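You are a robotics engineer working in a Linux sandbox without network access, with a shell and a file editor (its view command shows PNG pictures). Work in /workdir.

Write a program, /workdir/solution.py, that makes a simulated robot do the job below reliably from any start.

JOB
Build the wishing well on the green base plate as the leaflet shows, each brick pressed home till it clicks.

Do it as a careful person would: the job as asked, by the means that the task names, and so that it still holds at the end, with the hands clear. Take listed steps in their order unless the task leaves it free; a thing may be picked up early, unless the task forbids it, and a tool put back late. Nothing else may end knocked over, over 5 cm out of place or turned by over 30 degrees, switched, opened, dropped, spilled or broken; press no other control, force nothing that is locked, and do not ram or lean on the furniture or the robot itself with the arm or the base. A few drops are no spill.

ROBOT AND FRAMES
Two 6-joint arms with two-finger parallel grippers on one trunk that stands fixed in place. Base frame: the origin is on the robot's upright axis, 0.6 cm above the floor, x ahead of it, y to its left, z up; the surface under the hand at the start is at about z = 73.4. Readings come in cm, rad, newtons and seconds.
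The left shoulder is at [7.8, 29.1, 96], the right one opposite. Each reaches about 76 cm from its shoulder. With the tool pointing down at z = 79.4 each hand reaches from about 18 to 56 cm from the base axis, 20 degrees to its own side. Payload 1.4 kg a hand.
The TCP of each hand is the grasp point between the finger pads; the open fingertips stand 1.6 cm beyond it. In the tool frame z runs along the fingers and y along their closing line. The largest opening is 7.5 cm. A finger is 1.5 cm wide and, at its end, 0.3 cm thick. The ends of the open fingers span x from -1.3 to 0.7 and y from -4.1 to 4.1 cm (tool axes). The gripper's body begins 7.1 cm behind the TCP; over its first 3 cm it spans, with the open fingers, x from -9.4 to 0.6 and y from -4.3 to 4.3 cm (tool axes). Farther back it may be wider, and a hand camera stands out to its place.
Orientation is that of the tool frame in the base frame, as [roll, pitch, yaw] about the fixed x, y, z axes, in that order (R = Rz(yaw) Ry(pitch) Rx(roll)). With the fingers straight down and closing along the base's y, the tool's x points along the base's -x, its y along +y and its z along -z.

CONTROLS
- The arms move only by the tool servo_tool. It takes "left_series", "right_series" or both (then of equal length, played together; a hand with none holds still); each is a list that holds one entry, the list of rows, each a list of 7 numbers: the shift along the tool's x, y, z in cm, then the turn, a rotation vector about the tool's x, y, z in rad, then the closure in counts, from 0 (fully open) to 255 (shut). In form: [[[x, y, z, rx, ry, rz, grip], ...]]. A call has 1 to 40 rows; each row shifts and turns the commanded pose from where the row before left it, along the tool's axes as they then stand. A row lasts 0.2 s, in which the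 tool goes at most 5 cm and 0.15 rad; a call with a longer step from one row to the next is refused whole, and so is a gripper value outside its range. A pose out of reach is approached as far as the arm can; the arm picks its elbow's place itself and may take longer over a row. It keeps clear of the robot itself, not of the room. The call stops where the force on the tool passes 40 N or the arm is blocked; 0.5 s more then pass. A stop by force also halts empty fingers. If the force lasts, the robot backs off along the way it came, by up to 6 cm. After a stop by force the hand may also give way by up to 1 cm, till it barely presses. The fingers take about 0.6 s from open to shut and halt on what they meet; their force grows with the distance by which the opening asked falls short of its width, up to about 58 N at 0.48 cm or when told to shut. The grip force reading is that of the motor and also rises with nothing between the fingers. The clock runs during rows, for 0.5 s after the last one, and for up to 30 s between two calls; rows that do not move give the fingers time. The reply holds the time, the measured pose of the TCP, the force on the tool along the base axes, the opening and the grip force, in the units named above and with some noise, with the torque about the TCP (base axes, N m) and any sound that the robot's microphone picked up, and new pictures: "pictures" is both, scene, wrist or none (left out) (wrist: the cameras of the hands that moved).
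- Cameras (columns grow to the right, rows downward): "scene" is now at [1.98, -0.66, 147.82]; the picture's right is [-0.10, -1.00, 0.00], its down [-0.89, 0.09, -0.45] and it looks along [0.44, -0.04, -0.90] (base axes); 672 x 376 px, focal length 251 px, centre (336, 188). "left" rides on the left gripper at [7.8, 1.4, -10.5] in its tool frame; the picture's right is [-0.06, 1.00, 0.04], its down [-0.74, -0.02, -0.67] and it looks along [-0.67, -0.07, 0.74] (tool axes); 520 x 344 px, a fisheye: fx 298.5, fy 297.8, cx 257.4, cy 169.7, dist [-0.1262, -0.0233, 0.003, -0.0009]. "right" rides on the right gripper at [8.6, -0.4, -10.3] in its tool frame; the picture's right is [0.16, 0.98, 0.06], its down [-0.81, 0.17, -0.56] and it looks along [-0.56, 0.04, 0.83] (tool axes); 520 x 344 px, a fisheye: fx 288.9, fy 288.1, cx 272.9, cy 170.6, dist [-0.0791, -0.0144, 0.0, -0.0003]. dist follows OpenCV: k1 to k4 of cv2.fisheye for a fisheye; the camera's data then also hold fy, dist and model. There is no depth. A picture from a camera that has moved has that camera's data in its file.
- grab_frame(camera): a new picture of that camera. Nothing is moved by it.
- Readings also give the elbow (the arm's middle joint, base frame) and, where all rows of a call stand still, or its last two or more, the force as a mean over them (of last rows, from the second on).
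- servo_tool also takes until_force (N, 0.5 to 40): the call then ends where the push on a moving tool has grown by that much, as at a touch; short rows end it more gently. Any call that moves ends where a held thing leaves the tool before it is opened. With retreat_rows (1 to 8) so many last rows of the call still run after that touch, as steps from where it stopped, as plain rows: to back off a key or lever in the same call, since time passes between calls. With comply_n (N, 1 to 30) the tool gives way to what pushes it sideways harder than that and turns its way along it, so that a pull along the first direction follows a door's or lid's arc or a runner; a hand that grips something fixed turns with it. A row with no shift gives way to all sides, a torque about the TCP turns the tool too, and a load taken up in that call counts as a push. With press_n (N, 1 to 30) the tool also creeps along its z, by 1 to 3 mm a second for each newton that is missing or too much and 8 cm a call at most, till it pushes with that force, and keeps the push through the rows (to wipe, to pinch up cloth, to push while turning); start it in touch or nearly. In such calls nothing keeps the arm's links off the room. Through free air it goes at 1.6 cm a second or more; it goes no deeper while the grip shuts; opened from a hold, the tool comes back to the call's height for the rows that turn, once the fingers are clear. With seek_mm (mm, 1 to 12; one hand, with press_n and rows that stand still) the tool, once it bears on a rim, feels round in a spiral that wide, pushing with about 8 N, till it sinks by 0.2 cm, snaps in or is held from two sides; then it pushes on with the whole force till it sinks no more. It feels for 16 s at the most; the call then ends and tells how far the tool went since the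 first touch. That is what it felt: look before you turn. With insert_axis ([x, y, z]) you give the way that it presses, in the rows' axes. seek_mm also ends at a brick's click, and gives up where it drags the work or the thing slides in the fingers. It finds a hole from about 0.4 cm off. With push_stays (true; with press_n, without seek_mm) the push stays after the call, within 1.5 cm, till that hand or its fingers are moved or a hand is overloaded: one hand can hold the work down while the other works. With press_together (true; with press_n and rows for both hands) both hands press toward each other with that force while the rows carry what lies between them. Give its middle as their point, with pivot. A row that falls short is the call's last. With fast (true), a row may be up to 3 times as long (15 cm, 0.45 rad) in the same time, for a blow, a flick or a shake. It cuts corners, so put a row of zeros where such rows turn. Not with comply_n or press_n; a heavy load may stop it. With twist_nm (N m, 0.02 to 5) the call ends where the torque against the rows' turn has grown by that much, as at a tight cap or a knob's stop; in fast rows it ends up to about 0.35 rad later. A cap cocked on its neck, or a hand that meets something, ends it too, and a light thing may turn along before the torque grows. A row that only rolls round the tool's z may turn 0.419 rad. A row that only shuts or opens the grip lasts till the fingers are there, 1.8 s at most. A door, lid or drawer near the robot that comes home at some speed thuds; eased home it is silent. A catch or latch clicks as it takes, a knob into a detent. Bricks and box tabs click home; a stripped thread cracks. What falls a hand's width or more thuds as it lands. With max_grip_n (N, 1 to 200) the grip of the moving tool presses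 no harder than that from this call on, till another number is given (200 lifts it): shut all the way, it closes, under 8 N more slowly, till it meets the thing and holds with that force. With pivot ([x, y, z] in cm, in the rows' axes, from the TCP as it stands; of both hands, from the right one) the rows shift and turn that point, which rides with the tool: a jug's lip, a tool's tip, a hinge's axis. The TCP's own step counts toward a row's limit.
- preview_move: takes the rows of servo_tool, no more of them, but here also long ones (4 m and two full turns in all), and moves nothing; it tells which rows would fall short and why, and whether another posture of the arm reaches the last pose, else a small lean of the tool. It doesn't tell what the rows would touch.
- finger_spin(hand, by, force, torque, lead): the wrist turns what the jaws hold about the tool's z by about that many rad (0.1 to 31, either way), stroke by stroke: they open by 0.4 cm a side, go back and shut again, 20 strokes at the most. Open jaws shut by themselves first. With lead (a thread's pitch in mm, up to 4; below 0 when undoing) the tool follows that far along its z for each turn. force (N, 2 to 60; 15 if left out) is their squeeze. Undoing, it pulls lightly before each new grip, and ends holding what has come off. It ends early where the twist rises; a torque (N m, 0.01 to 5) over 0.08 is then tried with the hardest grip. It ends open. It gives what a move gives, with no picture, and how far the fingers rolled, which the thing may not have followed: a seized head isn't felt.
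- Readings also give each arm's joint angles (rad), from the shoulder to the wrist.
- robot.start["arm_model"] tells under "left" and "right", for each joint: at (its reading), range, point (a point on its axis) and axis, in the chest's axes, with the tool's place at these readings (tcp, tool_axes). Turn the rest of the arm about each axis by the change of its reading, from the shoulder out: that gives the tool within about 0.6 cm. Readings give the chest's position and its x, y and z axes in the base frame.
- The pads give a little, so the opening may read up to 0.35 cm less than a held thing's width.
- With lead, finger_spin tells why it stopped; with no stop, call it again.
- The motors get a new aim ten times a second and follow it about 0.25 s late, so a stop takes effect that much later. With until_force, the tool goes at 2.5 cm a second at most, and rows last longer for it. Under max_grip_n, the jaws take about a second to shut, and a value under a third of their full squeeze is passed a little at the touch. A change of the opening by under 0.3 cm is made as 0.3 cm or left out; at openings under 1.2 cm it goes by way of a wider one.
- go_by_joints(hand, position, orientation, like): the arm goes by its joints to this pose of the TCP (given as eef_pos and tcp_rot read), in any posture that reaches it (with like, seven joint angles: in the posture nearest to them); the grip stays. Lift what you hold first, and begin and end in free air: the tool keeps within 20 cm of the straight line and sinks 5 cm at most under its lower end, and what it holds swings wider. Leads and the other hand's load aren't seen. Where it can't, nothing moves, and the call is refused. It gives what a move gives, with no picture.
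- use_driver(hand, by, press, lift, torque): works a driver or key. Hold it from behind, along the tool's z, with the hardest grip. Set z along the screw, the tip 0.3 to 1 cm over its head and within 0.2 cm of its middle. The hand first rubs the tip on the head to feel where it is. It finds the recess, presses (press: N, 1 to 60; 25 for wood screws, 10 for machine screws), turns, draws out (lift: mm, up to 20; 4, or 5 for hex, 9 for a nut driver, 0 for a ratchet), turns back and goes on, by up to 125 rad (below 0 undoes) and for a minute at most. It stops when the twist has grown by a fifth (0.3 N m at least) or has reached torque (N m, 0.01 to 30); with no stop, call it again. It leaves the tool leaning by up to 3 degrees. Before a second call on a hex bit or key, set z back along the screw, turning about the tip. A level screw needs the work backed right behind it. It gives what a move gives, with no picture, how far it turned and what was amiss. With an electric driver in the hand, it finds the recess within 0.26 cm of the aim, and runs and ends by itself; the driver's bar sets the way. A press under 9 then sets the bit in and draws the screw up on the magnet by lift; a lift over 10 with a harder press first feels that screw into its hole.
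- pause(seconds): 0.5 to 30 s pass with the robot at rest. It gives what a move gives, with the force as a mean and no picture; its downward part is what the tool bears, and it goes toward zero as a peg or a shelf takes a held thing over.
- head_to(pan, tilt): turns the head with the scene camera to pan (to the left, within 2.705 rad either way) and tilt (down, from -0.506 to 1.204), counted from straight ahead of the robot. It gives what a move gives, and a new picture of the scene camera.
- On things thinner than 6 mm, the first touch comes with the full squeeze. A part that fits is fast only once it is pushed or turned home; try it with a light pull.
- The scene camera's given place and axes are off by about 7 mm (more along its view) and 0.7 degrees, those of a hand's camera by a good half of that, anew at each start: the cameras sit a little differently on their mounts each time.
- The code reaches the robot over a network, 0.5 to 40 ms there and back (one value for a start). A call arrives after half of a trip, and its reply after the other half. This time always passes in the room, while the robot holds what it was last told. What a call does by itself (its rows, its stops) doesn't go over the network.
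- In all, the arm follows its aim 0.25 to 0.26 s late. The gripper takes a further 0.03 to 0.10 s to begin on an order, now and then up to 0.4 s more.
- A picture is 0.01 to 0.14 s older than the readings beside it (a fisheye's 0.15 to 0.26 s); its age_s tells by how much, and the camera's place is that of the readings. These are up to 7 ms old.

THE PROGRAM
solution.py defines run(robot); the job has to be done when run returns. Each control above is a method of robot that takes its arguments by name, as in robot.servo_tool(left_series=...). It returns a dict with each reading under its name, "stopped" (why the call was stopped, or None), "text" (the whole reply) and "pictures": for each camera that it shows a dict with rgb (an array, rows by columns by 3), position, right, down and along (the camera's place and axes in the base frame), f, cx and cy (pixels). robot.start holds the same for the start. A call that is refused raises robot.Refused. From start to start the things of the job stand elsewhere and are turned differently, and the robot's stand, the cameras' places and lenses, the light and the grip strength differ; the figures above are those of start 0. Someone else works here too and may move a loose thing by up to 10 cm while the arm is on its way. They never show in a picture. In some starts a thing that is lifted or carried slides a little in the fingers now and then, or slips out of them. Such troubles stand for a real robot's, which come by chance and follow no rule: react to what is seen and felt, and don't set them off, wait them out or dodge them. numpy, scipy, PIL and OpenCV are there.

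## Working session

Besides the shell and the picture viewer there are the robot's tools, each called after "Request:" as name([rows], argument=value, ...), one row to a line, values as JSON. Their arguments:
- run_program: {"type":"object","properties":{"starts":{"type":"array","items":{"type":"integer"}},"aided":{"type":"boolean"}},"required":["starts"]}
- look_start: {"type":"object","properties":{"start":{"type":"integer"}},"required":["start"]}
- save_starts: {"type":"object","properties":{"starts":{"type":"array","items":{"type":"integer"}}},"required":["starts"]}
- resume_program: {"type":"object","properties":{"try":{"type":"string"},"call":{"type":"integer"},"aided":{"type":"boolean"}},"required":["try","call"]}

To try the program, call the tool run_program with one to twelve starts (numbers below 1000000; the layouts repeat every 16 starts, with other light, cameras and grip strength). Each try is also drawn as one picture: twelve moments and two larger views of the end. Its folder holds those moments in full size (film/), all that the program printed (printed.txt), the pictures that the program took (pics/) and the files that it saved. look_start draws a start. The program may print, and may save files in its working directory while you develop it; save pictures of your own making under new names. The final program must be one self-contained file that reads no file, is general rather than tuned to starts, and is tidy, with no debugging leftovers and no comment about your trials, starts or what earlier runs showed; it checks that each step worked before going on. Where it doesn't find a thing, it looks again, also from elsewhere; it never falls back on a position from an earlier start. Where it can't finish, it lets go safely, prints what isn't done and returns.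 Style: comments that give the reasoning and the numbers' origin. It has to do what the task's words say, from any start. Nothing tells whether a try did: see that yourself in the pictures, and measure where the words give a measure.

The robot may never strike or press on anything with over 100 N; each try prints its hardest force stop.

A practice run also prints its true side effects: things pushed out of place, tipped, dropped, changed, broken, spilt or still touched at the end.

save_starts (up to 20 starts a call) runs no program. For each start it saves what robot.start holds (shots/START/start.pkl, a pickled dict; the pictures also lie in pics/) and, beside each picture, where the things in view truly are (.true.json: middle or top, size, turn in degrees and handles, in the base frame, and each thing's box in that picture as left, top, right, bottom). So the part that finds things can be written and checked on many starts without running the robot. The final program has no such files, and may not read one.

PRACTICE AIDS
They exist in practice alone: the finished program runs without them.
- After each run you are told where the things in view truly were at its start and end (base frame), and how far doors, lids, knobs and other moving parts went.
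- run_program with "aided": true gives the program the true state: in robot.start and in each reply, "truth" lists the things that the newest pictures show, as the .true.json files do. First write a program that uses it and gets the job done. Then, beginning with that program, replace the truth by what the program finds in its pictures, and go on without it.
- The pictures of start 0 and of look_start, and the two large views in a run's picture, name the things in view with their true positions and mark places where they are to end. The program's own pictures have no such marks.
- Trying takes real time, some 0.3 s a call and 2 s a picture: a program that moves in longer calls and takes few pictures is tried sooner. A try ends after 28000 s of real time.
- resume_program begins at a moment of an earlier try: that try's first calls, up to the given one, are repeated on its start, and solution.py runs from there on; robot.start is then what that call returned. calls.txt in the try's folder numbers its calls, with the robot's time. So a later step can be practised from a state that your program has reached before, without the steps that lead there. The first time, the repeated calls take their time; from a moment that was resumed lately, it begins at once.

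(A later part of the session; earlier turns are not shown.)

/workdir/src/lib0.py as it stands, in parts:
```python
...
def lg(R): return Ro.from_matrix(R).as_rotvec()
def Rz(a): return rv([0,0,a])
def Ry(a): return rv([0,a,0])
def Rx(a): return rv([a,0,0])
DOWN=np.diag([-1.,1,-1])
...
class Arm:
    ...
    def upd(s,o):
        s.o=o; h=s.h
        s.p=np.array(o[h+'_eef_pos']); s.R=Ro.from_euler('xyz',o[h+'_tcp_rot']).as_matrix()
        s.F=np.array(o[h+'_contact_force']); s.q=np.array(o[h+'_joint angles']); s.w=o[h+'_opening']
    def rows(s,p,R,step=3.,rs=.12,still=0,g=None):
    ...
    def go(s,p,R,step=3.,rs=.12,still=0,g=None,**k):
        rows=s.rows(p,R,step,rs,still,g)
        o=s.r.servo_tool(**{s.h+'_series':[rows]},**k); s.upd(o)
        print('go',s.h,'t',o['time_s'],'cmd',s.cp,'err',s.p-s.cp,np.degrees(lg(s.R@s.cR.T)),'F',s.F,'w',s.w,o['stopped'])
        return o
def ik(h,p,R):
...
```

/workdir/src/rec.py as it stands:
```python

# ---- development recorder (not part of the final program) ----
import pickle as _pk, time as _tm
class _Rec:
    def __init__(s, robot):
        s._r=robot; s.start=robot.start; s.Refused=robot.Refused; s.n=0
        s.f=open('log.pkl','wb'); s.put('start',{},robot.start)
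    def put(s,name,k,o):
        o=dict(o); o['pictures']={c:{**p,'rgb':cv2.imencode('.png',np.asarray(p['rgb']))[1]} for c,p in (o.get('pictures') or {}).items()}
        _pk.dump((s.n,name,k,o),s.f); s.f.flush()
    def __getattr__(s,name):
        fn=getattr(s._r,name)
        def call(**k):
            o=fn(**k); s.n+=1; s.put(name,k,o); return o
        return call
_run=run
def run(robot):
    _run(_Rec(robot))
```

```bash
cd /workdir; cat runs/004_start8/printed.txt | sed "s/'name': //; s/'size': [^]]*\], //g; s/go right //"; ls -la runs/004_start8
```

```text
t 3.4 cmd [38.7  4.9 95. ] err [-1.29 -6.78  0.15] [  0.22  -0.32 -11.98] F [-3.3 -3.9 -1.5] w 7.49 None
t 4.9 cmd [38.7  4.9 88. ] err [-1.18 -6.52  0.57] [  0.5   -0.62 -11.98] F [0.  0.5 0. ] w 7.49 None
t 6.2 cmd [38.7  4.9 82. ] err [-1.21 -6.63  0.47] [  0.41  -0.54 -11.86] F [ 0.2 -0.2  0.2] w 7.49 None
t 7.0 cmd [38.8  4.9 82. ] err [-1.33 -6.69  0.31] [  0.21  -0.38 -11.92] F [-0.8 -1.3  0.1] w 7.49 None
t 7.7 cmd [38.9  4.9 82. ] err [-1.41 -6.73  0.19] [  0.18  -0.25 -11.92] F [-1.9 -1.3 -0.8] w 7.49 None
t 8.4 cmd [39.   4.9 82. ] err [-1.37 -6.72  0.27] [  0.21  -0.38 -11.92] F [-2.2 -1.7 -0.3] w 7.49 None
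t 9.1 cmd [39.1  4.9 82. ] err [-1.46 -6.71  0.28] [  0.21  -0.38 -11.92] F [-0.8 -0.9 -0.4] w 7.49 None
t 9.8 cmd [39.   4.9 82. ] err [-1.42 -6.64  0.26] [  0.21  -0.38 -11.81] F [-0.3 -1.1  0.1] w 7.49 None
t 10.6 cmd [38.9  4.9 82. ] err [-1.33 -6.67  0.24] [  0.21  -0.38 -11.81] F [ 0.8  1.3 -0.1] w 7.49 None
t 11.3 cmd [38.8  4.9 82. ] err [-1.41 -6.64  0.18] [  0.18  -0.25 -11.69] F [ 3.2  2.7 -1. ] w 7.49 None
t 12.0 cmd [38.7  4.9 82. ] err [-1.29 -6.69  0.15] [  0.07  -0.23 -11.69] F [0.5 0.8 0.7] w 7.49 None
t 12.8 cmd [38.6  4.9 82. ] err [-1.31 -6.78  0.  ] [ -0.13  -0.06 -11.69] F [ 0.7  0.9 -0.6] w 7.49 None
t 13.5 cmd [38.5  4.9 82. ] err [-1.28 -6.78 -0.03] [ -0.24  -0.04 -11.69] F [1.7 1.9 0.3] w 7.49 None
t 14.2 cmd [38.6  4.9 82. ] err [-1.35 -6.8  -0.05] [ -0.13  -0.06 -11.8 ] F [ 0.2 -0.7 -0.3] w 7.49 None
t 14.9 cmd [38.7  4.9 82. ] err [-1.41 -6.8  -0.01] [ -0.13  -0.06 -11.8 ] F [-0.5 -1.2 -0.7] w 7.49 None
t 15.6 cmd [38.7  5.  82. ] err [-1.41 -6.9  -0.01] [ -0.13  -0.06 -11.8 ] F [-0.9 -0.6 -0.1] w 7.49 None
t 16.4 cmd [38.7  5.1 82. ] err [-1.26 -6.8   0.17] [  0.28  -0.33 -11.81] F [-0.5 -0.7  0.6] w 7.49 None
t 17.1 cmd [38.7  5.2 82. ] err [-1.26 -6.73  0.25] [  0.32  -0.4  -11.81] F [ 1.5  0.1 -0.1] w 7.49 None
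t 17.8 cmd [38.7  5.3 82. ] err [-1.25 -6.87  0.17] [  0.21  -0.38 -11.81] F [-1.5 -1.   0.9] w 7.49 None
t 18.5 cmd [38.7  5.2 82. ] err [-1.26 -6.76  0.17] [  0.21  -0.38 -11.81] F [-3.1 -3.6  0.6] w 7.49 None
t 19.3 cmd [38.7  5.1 82. ] err [-1.26 -6.72  0.16] [  0.21  -0.38 -11.81] F [ 0.5  0.7 -0.3] w 7.49 None
t 20.0 cmd [38.7  5.  82. ] err [-1.33 -6.74  0.09] [  0.07  -0.23 -11.8 ] F [ 1.   0.3 -0.5] w 7.49 None
t 20.7 cmd [38.7  4.9 82. ] err [-1.33 -6.64  0.08] [  0.07  -0.23 -11.8 ] F [ 1.3  0.2 -0.7] w 7.49 None
t 21.4 cmd [38.7  4.8 82. ] err [-1.45 -6.73 -0.03] [ -0.24  -0.04 -11.92] F [-1.1 -1.6 -0.3] w 7.49 None
t 22.2 cmd [38.7  4.7 82. ] err [-1.52 -6.74 -0.03] [ -0.22   0.08 -11.92] F [ 1.7  1.3 -0.4] w 7.49 None
t 22.9 cmd [38.7  4.8 82. ] err [-1.56 -6.81 -0.02] [ -0.33   0.11 -11.92] F [-0.1 -1.2 -0.4] w 7.49 None
t 23.6 cmd [38.7  4.9 82. ] err [-1.43 -6.76  0.08] [ -0.02  -0.09 -11.8 ] F [-2.8 -3.4 -0.1] w 7.49 None
t 24.3 cmd [38.7  4.9 82.1] err [-1.34 -6.74  0.14] [  0.07  -0.23 -11.92] F [-1.3 -1.4 -1. ] w 7.49 None
t 25.1 cmd [38.7  4.9 82.2] err [-1.38 -6.65  0.11] [  0.07  -0.23 -11.8 ] F [-0.3 -0.3 -1. ] w 7.49 None
t 25.8 cmd [38.7  4.9 82.3] err [-1.36 -6.69  0.04] [ -0.05  -0.2  -11.8 ] F [-0.5  0.3 -0.8] w 7.49 None
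t 26.5 cmd [38.7  4.9 82.4] err [-1.35 -6.77 -0.03] [ -0.02  -0.09 -11.86] F [ 0.6  0.7 -0.1] w 7.49 None
t 27.2 cmd [38.7  4.9 82.3] err [-1.41 -6.72  0.01] [ -0.02  -0.09 -11.8 ] F [-0.8  1.5 -0.6] w 7.49 None
t 27.9 cmd [38.7  4.9 82.2] err [-1.38 -6.72  0.11] [ -0.02  -0.09 -11.8 ] F [-1.2 -1.  -0.5] w 7.49 None
t 28.7 cmd [38.7  4.9 82.1] err [-1.37 -6.68  0.2 ] [  0.07  -0.23 -11.8 ] F [-0.1 -0.8  0.6] w 7.49 None
t 29.4 cmd [38.7  4.9 82. ] err [-1.31 -6.65  0.26] [  0.1   -0.35 -11.81] F [-0.2  0.4  0.2] w 7.49 None
t 30.1 cmd [38.7  4.9 81.9] err [-1.31 -6.65  0.36] [  0.1   -0.35 -11.81] F [-0.4  0.8  0. ] w 7.49 None
t 30.9 cmd [38.7  4.9 81.8] err [-1.34 -6.55  0.45] [  0.32  -0.4  -11.81] F [1.4 1.2 1.4] w 7.49 None
t 31.6 cmd [38.7  4.9 81.9] err [-1.4  -6.72  0.27] [  0.07  -0.23 -11.8 ] F [1.  0.8 0.5] w 7.49 None
t 32.3 cmd [38.7  4.9 82. ] err [-1.41 -6.72  0.16] [  0.07  -0.23 -11.8 ] F [-0.1 -0.9  0. ] w 7.49 None
dither
t 33.0 cmd [39.58  5.1  82.49] err [-1.53 -6.76  0.26] [  0.32  -0.4  -11.69] F [-3.9 -4.2  0.8] w 7.49 None
  after dither [-1.32 -6.85  0.19] [  0.09  -0.11 -11.52]
t 36.9 cmd [40.39  4.79 82.23] err [-1.53 -6.88  0.26] [  0.09  -0.11 -11.63] F [-2.7 -1.6 -0.5] w 7.49 None
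  after dither [-1.52 -7.08 -0.02] [ -0.16  -0.18 -11.8 ]
t 40.8 cmd [40.19  4.77 81.16] err [-1.27 -6.9   0.45] [  0.39  -0.6  -11.69] F [2.6 3.2 0.1] w 7.49 None
  after dither [-1.45 -6.87  0.19] [  0.09  -0.11 -11.69]
t 44.7 cmd [41.08  4.98 81.21] err [-1.48 -6.99  0.22] [  0.28  -0.33 -11.69] F [-3.4 -3.4 -1.1] w 7.49 None
  after dither [-1.29 -7.18  0.17] [  0.07  -0.23 -11.75]
t 51.5 cmd [38.7  4.9 88. ] err [-1.31 -6.44 -0.05] [  0.28  -0.24 -11.08] F [1.2 1.8 0. ] w 7.49 None
t 54.8 cmd [ 38.9 -29.7  86. ] err [-8.39 -6.03 -0.04] [  0.03  -0.14 -11.78] F [-0.4 -0.4  0.7] w 7.49 None
t 56.2 cmd [ 38.9 -29.7  81. ] err [-8.23 -5.99  0.07] [ -0.09  -0.4  -11.6 ] F [-1.  -0.2  0.6] w 5.11 None
t 57.9 cmd [ 38.9 -29.7  77.3] err [-8.25 -6.02  0.28] [ -0.04  -0.3  -11.72] F [-1.2  0.3  3.2] w 5.08 None
t 59.6 cmd [ 38.9 -29.7  77.3] err [-8.37 -5.94  0.02] [  0.08  -0.04 -11.66] F [-0.7  0.1  1.4] w 0.0 None
[] 38.6 {'grey two-by-six brick', 'centre': [38.9, -29.7, 76.4], 'yaw': -20.0, 'tilt': 0, 'foot_top_z': [75.2, 77.5]}
t 61.0 cmd [ 38.9 -29.7  83. ] err [-8.37 -5.97 -0.57] [  0.18   0.17 -11.72] F [ 0.   0.5 -0.3] w 0.0 None
[] {'grey two-by-six brick', 'centre': [38.9, -29.7, 76.4], 'yaw': -20.0, 'tilt': 0, 'foot_top_z': [75.2, 77.5]}
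t 64.9 cmd [35.52  5.29 82.04] err [-1.11 -6.2   0.54] [  0.12  -0.24 -11.92] F [-1.2 -2.  -0.3] w 0.0 None
{'grey two-by-six brick', 'centre': [38.9, -29.7, 76.4], 'yaw': -20.0, 'tilt': 0, 'foot_top_z': [75.2, 77.5]} [35.52  5.29 77.04]
t 66.5 cmd [32.15 40.28 83.88] err [  3.31 -31.57  -0.99] [  0.72  -0.16 -86.9 ] F [1.3 1.2 0. ] w 0.0 None
{'grey two-by-six brick', 'centre': [47.2, 28.8, 76.4], 'yaw': 178.0, 'tilt': 0, 'foot_top_z': [75.2, 77.5]} [35.52  5.29 77.04]
t 67.2 cmd [20.47 16.77 85.72] err [14.92 -8.01 -2.95] [ 0.2  -0.36  7.93] F [3.8 5.7 0.6] w 0.0 None
{'grey two-by-six brick', 'centre': [47.2, 28.8, 76.4], 'yaw': 178.0, 'tilt': 0, 'foot_top_z': [75.2, 77.5]} [35.52  5.29 77.04]
t 70.9 cmd [ 8.8  -6.74 87.56] err [18.34 -9.21 -3.26] [-0.21  0.11  8.5 ] F [ 0.6  0.8 -0.2] w 0.0 None
{'grey two-by-six brick', 'centre': [38.9, -29.7, 76.4], 'yaw': -20.0, 'tilt': 0, 'foot_top_z': [75.2, 77.5]} [35.52  5.29 77.04]
t 74.7 cmd [ 5.42 28.25 89.4 ] err [ 14.09 -12.72  -3.06] [ 0.13 -0.07 -0.3 ] F [-1.8 -4.9 -0.2] w 0.0 None
{'grey two-by-six brick', 'centre': [47.2, 28.8, 76.4], 'yaw': 178.0, 'tilt': 0, 'foot_top_z': [75.2, 77.5]}
t 77.4 cmd [ 5.42 28.25 89.4 ] err [ 13.97 -12.6   -6.58] [ 0.01 -0.09 -0.07] F [1.5 3.  0.3] w 0.0 None
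{'press_n': 5} [] {'grey two-by-six brick', 'centre': [47.2, 28.8, 76.4], 'yaw': 178.0, 'tilt': 0, 'foot_top_z': [75.2, 77.5]} {'name': 'green base plate', 'centre': [38.7, 4.9, 75.7], 'yaw': 83.0, 'tilt': 0, 'foot_top_z': [75.2, 76.3]}
t 78.7 cmd [ 5.42 28.25 89.4 ] err [ 14.1  -12.41  -7.57] [ 0.77 -0.49 -0.08] F [0.7 2.5 0.9] w 0.0 None
{'press_n': 10} ["right hand out of reach, approached as far as the arm can: row 4 (row 4: the arm would meet the robot's body; short by 0.0 cm and 0.0 rad)"] {'grey two-by-six brick', 'centre': [47.2, 28.8, 76.4], 'yaw': 178.0, 'tilt': 0, 'foot_top_z': [75.2, 77.5]} {'name': 'green base plate', 'centre': [38.7, 4.9, 75.7], 'yaw': 83.0, 'tilt': 0, 'foot_top_z': [75.2, 76.3]}
t 79.5 cmd [ 5.42 28.25 89.4 ] err [ 14.1  -12.41  -7.57] [ 0.72 -0.5  -0.08] F [0.2 3.5 0.6] w 0.0 None
{'press_n': 20} ["right hand out of reach, approached as far as the arm can: row 1 (row 1: the arm would meet the robot's body; short by 0.0 cm and 0.0 rad)"] {'grey two-by-six brick', 'centre': [47.2, 28.8, 76.4], 'yaw': 178.0, 'tilt': 0, 'foot_top_z': [75.2, 77.5]} {'name': 'green base plate', 'centre': [38.7, 4.9, 75.7], 'yaw': 83.0, 'tilt': 0, 'foot_top_z': [75.2, 76.3]}
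t 80.2 cmd [ 5.42 28.25 89.4 ] err [ 14.1  -12.41  -7.57] [ 0.72 -0.5  -0.08] F [0.2 2.9 0.7] w 0.0 None
{'press_n': 30} ["right hand out of reach, approached as far as the arm can: row 1 (row 1: the arm would meet the robot's body; short by 0.0 cm and 0.0 rad)"] {'grey two-by-six brick', 'centre': [47.2, 28.8, 76.4], 'yaw': 178.0, 'tilt': 0, 'foot_top_z': [75.2, 77.5]} {'name': 'green base plate', 'centre': [38.7, 4.9, 75.7], 'yaw': 83.0, 'tilt': 0, 'foot_top_z': [75.2, 76.3]}
t 92.7 cmd [ 5.42 28.25 89.4 ] err [ 14.1  -12.41  -7.57] [ 0.72 -0.5  -0.08] F [1.1 2.5 0.7] w 0.0 None
{'press_n': 30, 'seek_mm': 3} ["right hand out of reach, approached as far as the arm can: row 1, 2, 3, 4, 5, 6, 7, 8, 9, 10, 11 (row 1: the arm would meet the robot's body; short by 0.0 cm and 0.0 rad)"] {'grey two-by-six brick', 'centre': [47.2, 28.8, 76.4], 'yaw': 178.0, 'tilt': 0, 'foot_top_z': [75.2, 77.5]} {'name': 'green base plate', 'centre': [38.7, 4.9, 75.7], 'yaw': 83.0, 'tilt': 0, 'foot_top_z': [75.2, 76.3]}
t 94.3 cmd [ 5.42 28.25 89.4 ] err [ 16.19 -12.33  -7.44] [ 1.92 -2.94 -1.83] F [4.4 1.8 1.4] w 4.55 None
[]
t 95.6 cmd [ 5.42 28.25 95.4 ] err [ 14.18 -12.51  -8.08] [ 1.11 -1.13  0.26] F [-0.9  0.8  0.5] w 4.58 None
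[] {'grey two-by-six brick', 'centre': [47.2, 28.8, 76.4], 'yaw': 178.0, 'tilt': 0, 'foot_top_z': [75.2, 77.5]}
total 7832
drwxr-xr-x 4 agent agent    4096 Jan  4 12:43 .
drwxr-xr-x 5 agent agent    4096 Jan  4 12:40 ..
-rw-r--r-- 1 agent agent    1348 Jan  1  1970 calls.txt
drwxr-xr-x 2 agent agent    4096 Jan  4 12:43 film
-rw-r--r-- 1 agent agent 1490401 Jan  1  1970 film.png
-rw-r--r-- 1 agent agent 6486055 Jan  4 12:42 log.pkl
drwxr-xr-x 2 agent agent    4096 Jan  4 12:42 pics
-rw-r--r-- 1 agent agent   10581 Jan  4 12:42 printed.txt
-rw-r--r-- 1 agent agent    5031 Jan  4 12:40 solution.py
```

```bash
cd /workdir; cat > src/dev.py <<'E'
import pickle, numpy as np, cv2, glob, sys
np.set_printoptions(precision=2,suppress=True,linewidth=200)
def load(run, decode=True):
    if isinstance(run,int) or str(run).isdigit(): run=glob.glob(f'/workdir/runs/{int(run):03d}_*')[0]
    f=open(run+'/log.pkl','rb'); L=[]
    while True:
        try: e=pickle.load(f)
        except Exception: break
        if decode:
            for p in e[3].get('pictures',{}).values(): p['rgb']=cv2.imdecode(p['rgb'],1)
        L.append(e)
    return L
def extra(o):
    return [l for l in o['text'].split('\n') if not l.startswith(('left_','right_','chest','head','time_s','left joints','right joints'))]
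def mont(ims,cols,sc=1,out='/workdir/tmp/m.png'):
    h=max(i.shape[0] for i in ims);w=max(i.shape[1] for i in ims);rows=(len(ims)+cols-1)//cols
    W=np.zeros((h*rows,w*cols,3),np.uint8)
    for k,i in enumerate(ims): W[h*(k//cols):h*(k//cols)+i.shape[0],w*(k%cols):w*(k%cols)+i.shape[1]]=i
    if sc!=1: W=cv2.resize(W,None,fx=sc,fy=sc,interpolation=cv2.INTER_CUBIC if sc>1 else cv2.INTER_AREA)
    cv2.imwrite(out,W[...,::-1])
E
cat > tmp/a.py <<'E'
exec(open('src/dev.py').read())
L=load(4)
print(extra(L[1][3]))
np.set_printoptions(precision=3)
for n,name,k,o in L[2:16]: print(n,np.array(o['right_joint angles']),o['right_eef_pos'])
ims=[o['pictures']['right']['rgb'][::-1,::-1] for n,_,k,o in L[1:] if 'right' in o['pictures']]
mont([ims[i] for i in (1,2,3,5,6,7)],3,1.25)
E
python3 tmp/a.py
```

```text
['right hand out of reach, approached as far as the arm can: row 14 (row 14: joint 4 at its end (1 is at the shoulder); short by 0.9 cm and 0.017 rad)']
2 [ 0.78   0.794  0.     1.091  1.243  1.573 -0.459] [37.52, -1.62, 88.57]
3 [ 0.778  0.843  0.     1.251  1.037  1.573 -0.461] [37.49, -1.73, 82.47]
4 [ 0.778  0.846  0.     1.25   1.037  1.573 -0.463] [37.47, -1.79, 82.31]
5 [ 0.777  0.85   0.     1.248  1.038  1.573 -0.463] [37.49, -1.83, 82.19]
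6 [ 0.775  0.852  0.     1.243  1.038  1.573 -0.466] [37.63, -1.82, 82.27]
7 [ 0.775  0.852  0.     1.243  1.038  1.573 -0.466] [37.64, -1.81, 82.28]
8 [ 0.778  0.852  0.     1.244  1.038  1.573 -0.466] [37.58, -1.74, 82.26]
9 [ 0.777  0.852  0.     1.246  1.038  1.573 -0.466] [37.57, -1.77, 82.24]
10 [ 0.78   0.85   0.     1.25   1.037  1.573 -0.464] [37.39, -1.74, 82.18]
11 [ 0.778  0.852  0.     1.25   1.037  1.573 -0.466] [37.41, -1.79, 82.15]
12 [ 0.78   0.85   0.     1.257  1.035  1.573 -0.464] [37.29, -1.88, 82.0]
13 [ 0.78   0.85   0.     1.26   1.033  1.573 -0.463] [37.22, -1.88, 81.97]
14 [ 0.78   0.85   0.     1.26   1.033  1.573 -0.464] [37.25, -1.9, 81.95]
15 [ 0.78   0.852  0.     1.257  1.035  1.573 -0.463] [37.29, -1.9, 81.99]
```

View /workdir/tmp/m.png

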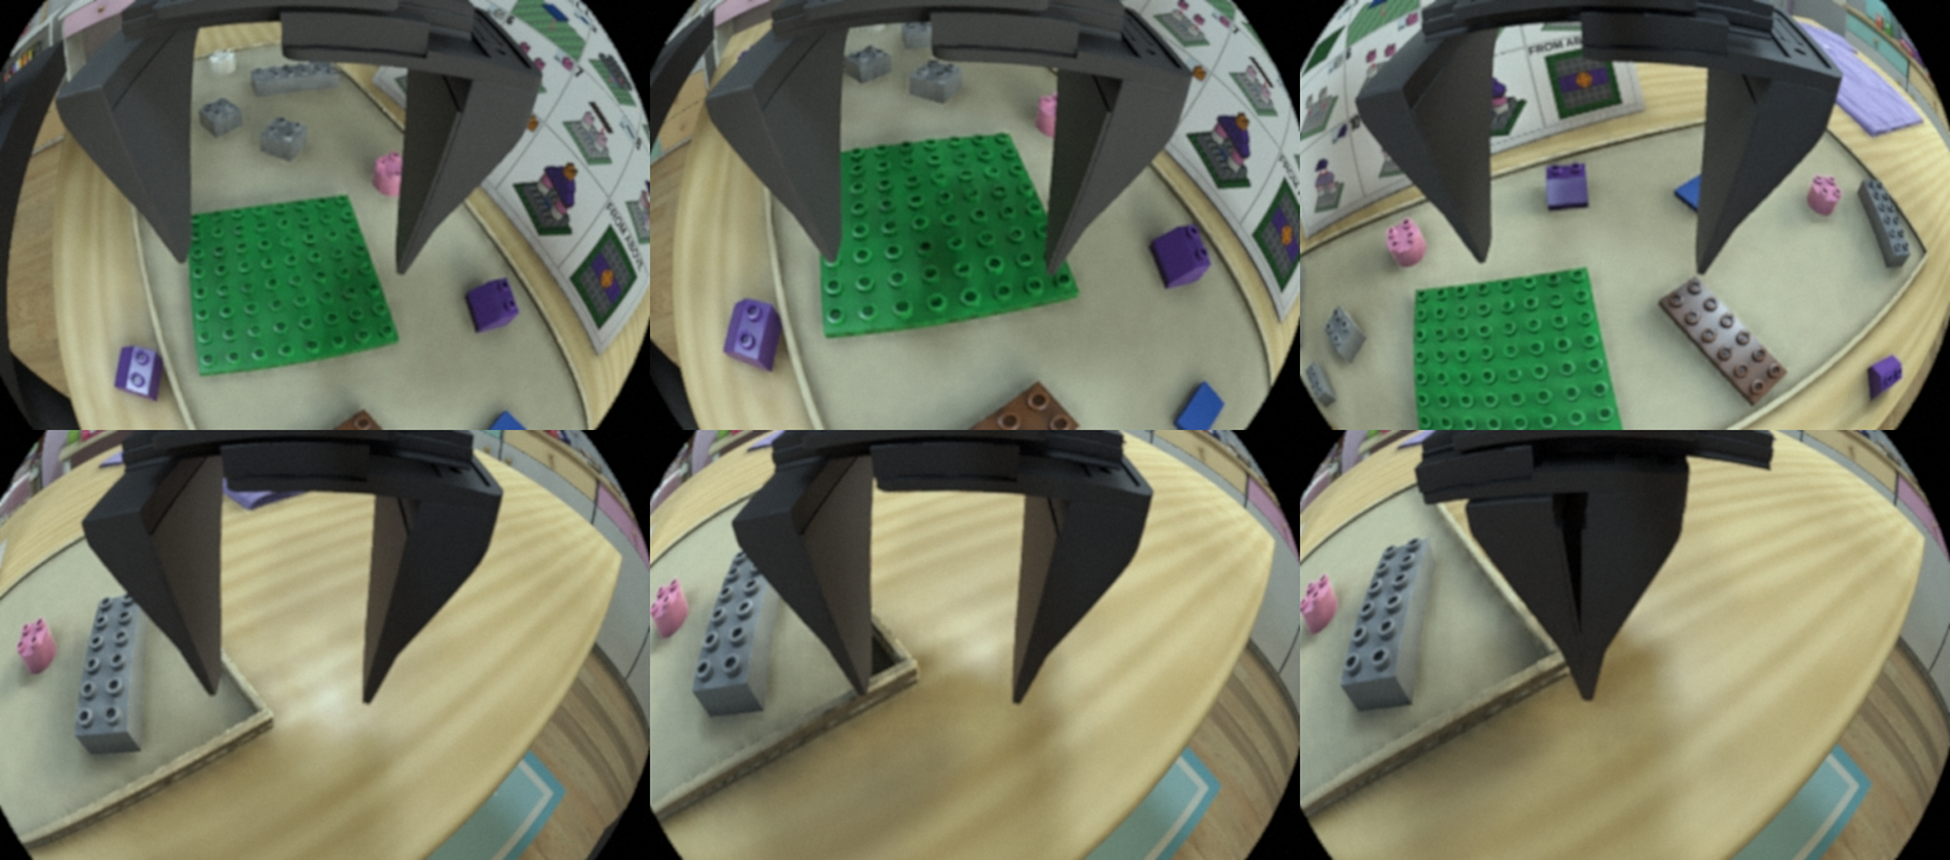

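```bash
cd /workdir; cat >> src/lib0.py <<'E'
LO=np.array([-2.58,-1.53,-1,0.26,-1.53,0.04,-2.05]); HI=np.array([3.0,2.05,1,3.05,1.52,3.1,2.05])
def fk(h,q):
    sg=1 if h=='left' else -1
    a=q[4]+q[1]+q[3]-np.pi; e=q[1]+q[3]-0.2402
    r=2+26.4*np.sin(q[1])+25.224*np.sin(e)-7.4*np.sin(a); z=26.4*np.cos(q[1])+25.224*np.cos(e)-7.4*np.cos(a)
    A=Rz(-sg*q[0]); R=A@Ry(a)@Rx(sg*(q[5]-np.pi/2))@Rz(sg*q[6])@DOWN
    return A@[r,0,z]+[6,30*sg,96]+R@[4.4,0,16.63],R
def ok(h,p,R):
    q,d=ik(h,np.array(p,float),R); return d<51.4 and (q>=LO).all() and (q<=HI).all()
def far(s,p,R,still=0,g=None,**k):
    p=np.array(p,float); assert ok(s.h,p,R),(p,ik(s.h,p,R))
    if g is not None: s.g=g
    q0=ik(s.h,s.cp,s.cR)[0]; q1=ik(s.h,p,R)[0]
    n=int(max(np.linalg.norm(p-s.cp)/3.5,np.abs(q1-q0).max()/.12))+1; rows=[]
    for i in range(1,n+1): rows+=s.rows(*fk(s.h,q0+(q1-q0)*i/n),step=4.8,rs=.145)
    rows+=[[0,0,0,0,0,0,s.g]]*still
    while len(rows)>40:
        s.r.servo_tool(**{s.h+'_series':[rows[:36]]}); rows=rows[36:]
    o=s.r.servo_tool(**{s.h+'_series':[rows]},**k); s.upd(o)
    print('far',s.h,'t',o['time_s'],'cmd',s.cp,'err',s.p-s.cp,np.degrees(lg(s.R@s.cR.T)),'F',s.F,'w',s.w,o['stopped'],extra(o))
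    return o
Arm.far=far
def extra(o):
    return [l for l in o['text'].split('\n') if not l.startswith(('left_','right_','chest','head','time_s','left joints','right joints'))]
def th(o,name,near):
    c=[t for t in o['truth'] if t['name']==name]
    t=min(c,key=lambda t:np.linalg.norm(np.array(t['centre'])-near))
    return {k:t[k] for k in ('centre','yaw','tilt','foot_top_z')}
E
cat src/lib0.py > solution.py; cat >> solution.py <<'E'
def run(robot):
    A=Arm(robot,'right'); B=Arm(robot,'left')
    B.far([25,45,95],DOWN)
    for name,src,yaw,off,hz,ty in (('blue two-by-two building tile',[48.3,-12.7],21,[0,0,0],.32,83),('grey two-by-six brick',[38.9,-29.7],-20,[0,3.2,0],1.17,83),('pink round brick',[44.2,-23.8],-18,[0,3.2,1.92],1.17,-7)):
        R=Rz(np.radians(yaw))@DOWN
        A.far([*src,84],R,still=2,pictures='wrist',g=80); A.cp=A.p.copy(); A.cR=A.R.copy()
        A.go([*src,80],R,still=2,pictures='wrist')
        o=A.go([*src,76],R,step=.3,until_force=5,pictures='wrist'); print(extra(o),A.p); A.cp=A.p.copy()
        o=A.go(A.cp+[0,0,0.1 if hz<.5 else .5],R)
        o=A.go(A.cp,R,g=255,still=3,pictures='wrist'); print(extra(o),o['right_grasp_force'],th(o,name,A.p))
        o=A.go([*src,84],R,still=2,pictures='wrist'); print(extra(o),th(o,name,A.p))
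        R=Rz(np.radians(ty))@DOWN
        goal=np.array([38.7,4.9,75.2+hz+.64])+Rz(np.radians(83))@off
        o=A.far(goal+[0,0,6],R,still=2,pictures='wrist')
        for i in range(3):
            t=th(o,name,A.p); print(t,goal)
            d=goal+[0,0,1.2]-t['centre']
            if np.linalg.norm(d)>8: return
            o=A.go(A.cp+d,Rz(np.radians((83-t['yaw']+45)%90-45))@A.cR,still=2,pictures='wrist')
        print(th(o,name,A.p))
        for k in (dict(press_n=5),dict(press_n=10),dict(press_n=20),dict(press_n=30),dict(press_n=30,seek_mm=3)):
            o=A.go(A.cp,A.cR,still=10,pictures='wrist',**k); print(k,extra(o),o['right_mean force'],th(o,name,A.p),th(o,'green base plate',A.p)['centre'])
            if 'click' in o['text']: break
        o=A.go(A.cp,A.cR,g=100,still=2,pictures='wrist'); print(extra(o),th(o,name,A.p))
        o=A.go(A.cp+[0,0,6],A.cR,still=2,pictures='wrist'); print(extra(o),th(o,name,A.p)); A.cp=A.p.copy(); A.cR=A.R.copy()
    print(' '*3000)
E
cat src/rec.py >> solution.py
```

```text
(no output)
```

Request:
run_program(starts=[8], aided=true)

```text
start 8: the program ran to its end; ended at 15 s after 8 calls; force stops 0; side effects: none; picture: runs/005_start8/film.png
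truly, at the start (base frame, cm): green base plate middle [38.7, 4.9, 75.7], turned 83.0 degrees; blue two-by-two building tile middle [48.3, -12.7, 75.5], turned -159.0 degrees; grey two-by-six brick middle [38.9, -29.7, 76.4], turned -20.0 degrees; grey two-by-six brick middle [47.2, 28.8, 76.4], turned 178.0 degrees; grey two-by-two brick middle [37.8, 23.5, 76.4], turned -67.0 degrees; grey two-by-two brick middle [42.8, 18.2, 76.4], turned 44.0 degrees; white round brick middle [32.0, 31.4, 76.4], turned 15.0 degrees; white round brick middle [39.8, 35.7, 76.4], turned -30.0 degrees; pink round brick middle [44.2, -23.8, 76.4], turned 162.0 degrees; pink round brick middle [50.1, 11.2, 76.4], turned 108.0 degrees; brown two-by-six building plate middle [36.2, -8.6, 75.7], turned -163.0 degrees; purple two-by-two brick middle [24.2, 36.0, 75.9], turned 138.0 degrees; purple two-by-two sloped brick middle [26.3, -19.8, 75.9], turned -16.0 degrees; purple two-by-two sloped brick middle [27.1, 0.3, 75.9], turned 156.0 degrees; purple two-by-two sloped brick middle [23.4, 28.6, 75.9], turned -32.0 degrees; purple two-by-two sloped brick middle [51.8, -2.7, 76.4], turned 168.0 degrees
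truly, at the end (base frame, cm): green base plate middle [38.7, 4.9, 75.7], turned 83.0 degrees; blue two-by-two building tile middle [48.3, -12.7, 75.5], turned -159.0 degrees; grey two-by-six brick middle [38.9, -29.7, 76.4], turned -20.0 degrees; grey two-by-six brick middle [47.2, 28.8, 76.4], turned 178.0 degrees; grey two-by-two brick middle [37.8, 23.5, 76.4], turned -67.0 degrees; grey two-by-two brick middle [42.8, 18.2, 76.4], turned 44.0 degrees; white round brick middle [32.0, 31.4, 76.4], turned 15.0 degrees; white round brick middle [39.8, 35.7, 76.4], turned -30.0 degrees; pink round brick middle [44.2, -23.8, 76.4], turned 162.0 degrees; pink round brick middle [50.1, 11.2, 76.4], turned 108.0 degrees; brown two-by-six building plate middle [36.2, -8.6, 75.7], turned -163.0 degrees; purple two-by-two brick middle [24.2, 36.0, 75.9], turned 138.0 degrees; purple two-by-two sloped brick middle [26.3, -19.8, 75.9], turned -16.0 degrees; purple two-by-two sloped brick middle [27.1, 0.3, 75.9], turned 156.0 degrees; purple two-by-two sloped brick middle [23.4, 28.6, 75.9], turned -32.0 degrees; purple two-by-two sloped brick middle [51.8, -2.7, 76.4], turned 168.0 degrees
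far left t 2.0 cmd [25. 45. 95.] err [ 0.22 -0.31  0.39] [ 0.09  0.11 -0.09] F [3.3 0.7 1. ] w 7.49 None []
far right t 5.1 cmd [ 48.3 -12.7  84. ] err [-0.01  0.21  0.3 ] [-0.09 -0.03  0.41] F [-3.1 -0.9 -0.8] w 5.11 None []
go right t 6.4 cmd [ 48.3 -12.7  80. ] err [ 0.11 -0.1   0.06] [ 0.17 -0.37 -0.11] F [0.4 0.8 0.4] w 5.11 None
go right t 7.5 cmd [ 48.3 -12.7  76. ] err [ 0.08 -0.08  3.61] [ 0.02 -0.3  -0.11] F [ 0.2  0.5 -0.1] w 5.11 stopped in row 3 (right hand): the force on the tool changed by as much as was asked; the commanded pose now lies on the row's line, as far along as the tool got
["stopped in row 3 (right hand): the force on the tool changed by as much as was asked; the commanded pose now lies on the row's line, as far along as the tool got"] [ 48.38 -12.78  79.61]
go right t 8.3 cmd [ 48.38 -12.78  79.71] err [-0.03  0.07  0.2 ] [-0.04 -0.14 -0.11] F [4.5 1.9 0.4] w 5.11 None
go right t 10.0 cmd [ 48.38 -12.78  79.71] err [-0.14 -0.07 -0.03] [-0.13  0.07 -0.28] F [ 0.8  0.  -0.4] w 0.0 None
[] 38.6 {'centre': [48.3, -12.7, 75.5], 'yaw': -159.0, 'tilt': 0, 'foot_top_z': [75.2, 75.8]}
go right t 11.3 cmd [ 48.3 -12.7  84. ] err [-0.36 -0.14 -0.24] [-0.19  0.24 -0.17] F [-0.8  1.2 -0.4] w 0.0 None
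[] {'centre': [48.3, -12.7, 75.5], 'yaw': -159.0, 'tilt': 0, 'foot_top_z': [75.2, 75.8]}
far right t 14.7 cmd [38.7   4.9  82.16] err [-0.05 -0.01  0.36] [ 0.22 -0.12 -0.52] F [-1.8 -1.8  0.4] w 0.0 None []
{'centre': [48.3, -12.7, 75.5], 'yaw': -159.0, 'tilt': 0, 'foot_top_z': [75.2, 75.8]} [38.7   4.9  76.16]
```

```bash
cd /workdir; cat runs/005_start8/printed.txt | sed "s/'centre': //; s/'foot_top_z': //g; s/go right //; s/  */ /g"
```

```text
far left t 2.0 cmd [25. 45. 95.] err [ 0.22 -0.31 0.39] [ 0.09 0.11 -0.09] F [3.3 0.7 1. ] w 7.49 None []
far right t 5.1 cmd [ 48.3 -12.7 84. ] err [-0.01 0.21 0.3 ] [-0.09 -0.03 0.41] F [-3.1 -0.9 -0.8] w 5.11 None []
t 6.4 cmd [ 48.3 -12.7 80. ] err [ 0.11 -0.1 0.06] [ 0.17 -0.37 -0.11] F [0.4 0.8 0.4] w 5.11 None
t 7.5 cmd [ 48.3 -12.7 76. ] err [ 0.08 -0.08 3.61] [ 0.02 -0.3 -0.11] F [ 0.2 0.5 -0.1] w 5.11 stopped in row 3 (right hand): the force on the tool changed by as much as was asked; the commanded pose now lies on the row's line, as far along as the tool got
["stopped in row 3 (right hand): the force on the tool changed by as much as was asked; the commanded pose now lies on the row's line, as far along as the tool got"] [ 48.38 -12.78 79.61]
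t 8.3 cmd [ 48.38 -12.78 79.71] err [-0.03 0.07 0.2 ] [-0.04 -0.14 -0.11] F [4.5 1.9 0.4] w 5.11 None
t 10.0 cmd [ 48.38 -12.78 79.71] err [-0.14 -0.07 -0.03] [-0.13 0.07 -0.28] F [ 0.8 0. -0.4] w 0.0 None
[] 38.6 {[48.3, -12.7, 75.5], 'yaw': -159.0, 'tilt': 0, [75.2, 75.8]}
t 11.3 cmd [ 48.3 -12.7 84. ] err [-0.36 -0.14 -0.24] [-0.19 0.24 -0.17] F [-0.8 1.2 -0.4] w 0.0 None
[] {[48.3, -12.7, 75.5], 'yaw': -159.0, 'tilt': 0, [75.2, 75.8]}
far right t 14.7 cmd [38.7 4.9 82.16] err [-0.05 -0.01 0.36] [ 0.22 -0.12 -0.52] F [-1.8 -1.8 0.4] w 0.0 None []
{[48.3, -12.7, 75.5], 'yaw': -159.0, 'tilt': 0, [75.2, 75.8]} [38.7 4.9 76.16]
```

```bash
cd /workdir; python3 - <<'E'
s=open('solution.py').read()
s=s.replace("""o=A.go([*src,76],R,step=.3,until_force=5,pictures='wrist'); print(extra(o),A.p); A.cp=A.p.copy()
        o=A.go(A.cp+[0,0,0.1 if hz<.5 else .5],R)""","""for z in (77.4,76.8,76.2,75.6): o=A.go([*src,z],R,step=.6,still=2); print(o['right_mean force'])
        robot.grab_frame(camera='right')
        o=A.go([*src,A.p[2]+(0.1 if hz<.5 else .6)],R)""").replace("print(' '*3000)","print('.'+' '*3000+'.')")
open('solution.py','w').write(s)
E
```

```text
(no output)
```

Request:
run_program(starts=[8], aided=true)

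```text
start 8: the program ran to its end; ended at 161 s after 64 calls; force stops 1, the hardest at 40 N; side effects: the hand isn't clear of well; picture: runs/006_start8/film.png
truly, at the start (base frame, cm): green base plate middle [38.7, 4.9, 75.7], turned 83.0 degrees; blue two-by-two building tile middle [48.3, -12.7, 75.5], turned -159.0 degrees; grey two-by-six brick middle [38.9, -29.7, 76.4], turned -20.0 degrees; grey two-by-six brick middle [47.2, 28.8, 76.4], turned 178.0 degrees; grey two-by-two brick middle [37.8, 23.5, 76.4], turned -67.0 degrees; grey two-by-two brick middle [42.8, 18.2, 76.4], turned 44.0 degrees; white round brick middle [32.0, 31.4, 76.4], turned 15.0 degrees; white round brick middle [39.8, 35.7, 76.4], turned -30.0 degrees; pink round brick middle [44.2, -23.8, 76.4], turned 162.0 degrees; pink round brick middle [50.1, 11.2, 76.4], turned 108.0 degrees; brown two-by-six building plate middle [36.2, -8.6, 75.7], turned -163.0 degrees; purple two-by-two brick middle [24.2, 36.0, 75.9], turned 138.0 degrees; purple two-by-two sloped brick middle [26.3, -19.8, 75.9], turned -16.0 degrees; purple two-by-two sloped brick middle [27.1, 0.3, 75.9], turned 156.0 degrees; purple two-by-two sloped brick middle [23.4, 28.6, 75.9], turned -32.0 degrees; purple two-by-two sloped brick middle [51.8, -2.7, 76.4], turned 168.0 degrees
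truly, at the end (base frame, cm): green base plate middle [37.6, 3.2, 75.7], turned 86.0 degrees; blue two-by-two building tile middle [39.2, 6.2, 76.6], turned -68.0 degrees; grey two-by-six brick middle [35.4, 6.3, 77.6], turned 87.0 degrees; grey two-by-six brick middle [47.2, 28.9, 76.4], turned 178.0 degrees; grey two-by-two brick middle [37.9, 23.6, 76.4], turned -67.0 degrees; grey two-by-two brick middle [42.9, 18.2, 76.4], turned 44.0 degrees; white round brick middle [32.1, 31.4, 76.4], turned 15.0 degrees; white round brick middle [39.9, 35.8, 76.4], turned -30.0 degrees; pink round brick middle [34.6, 4.7, 79.6], turned 177.0 degrees; pink round brick middle [50.2, 11.2, 76.4], turned 108.0 degrees; brown two-by-six building plate middle [36.2, -8.6, 75.7], turned -163.0 degrees; purple two-by-two brick middle [24.2, 36.0, 75.9], turned 138.0 degrees; purple two-by-two sloped brick middle [26.3, -19.8, 75.9], turned -16.0 degrees; purple two-by-two sloped brick middle [27.1, 0.3, 75.9], turned 156.0 degrees; purple two-by-two sloped brick middle [23.4, 28.6, 75.9], turned -32.0 degrees; purple two-by-two sloped brick middle [51.9, -2.7, 76.4], turned 168.0 degrees
                                                                                                                                                                                                                                                                                                                                                                                                                                                                                                                                                                                                                                                                                                                                                                                                                                                                                                                                                                                                                                                                                                                                                                                                                                                   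                                                                                                                                                                                                                                                                                                                                                                                                                                                                                                                                                                                                                                                                                                                                                                                                                                                                                                                                                                                                                                                                                                                                                                                                                                                                                                                                               .
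```

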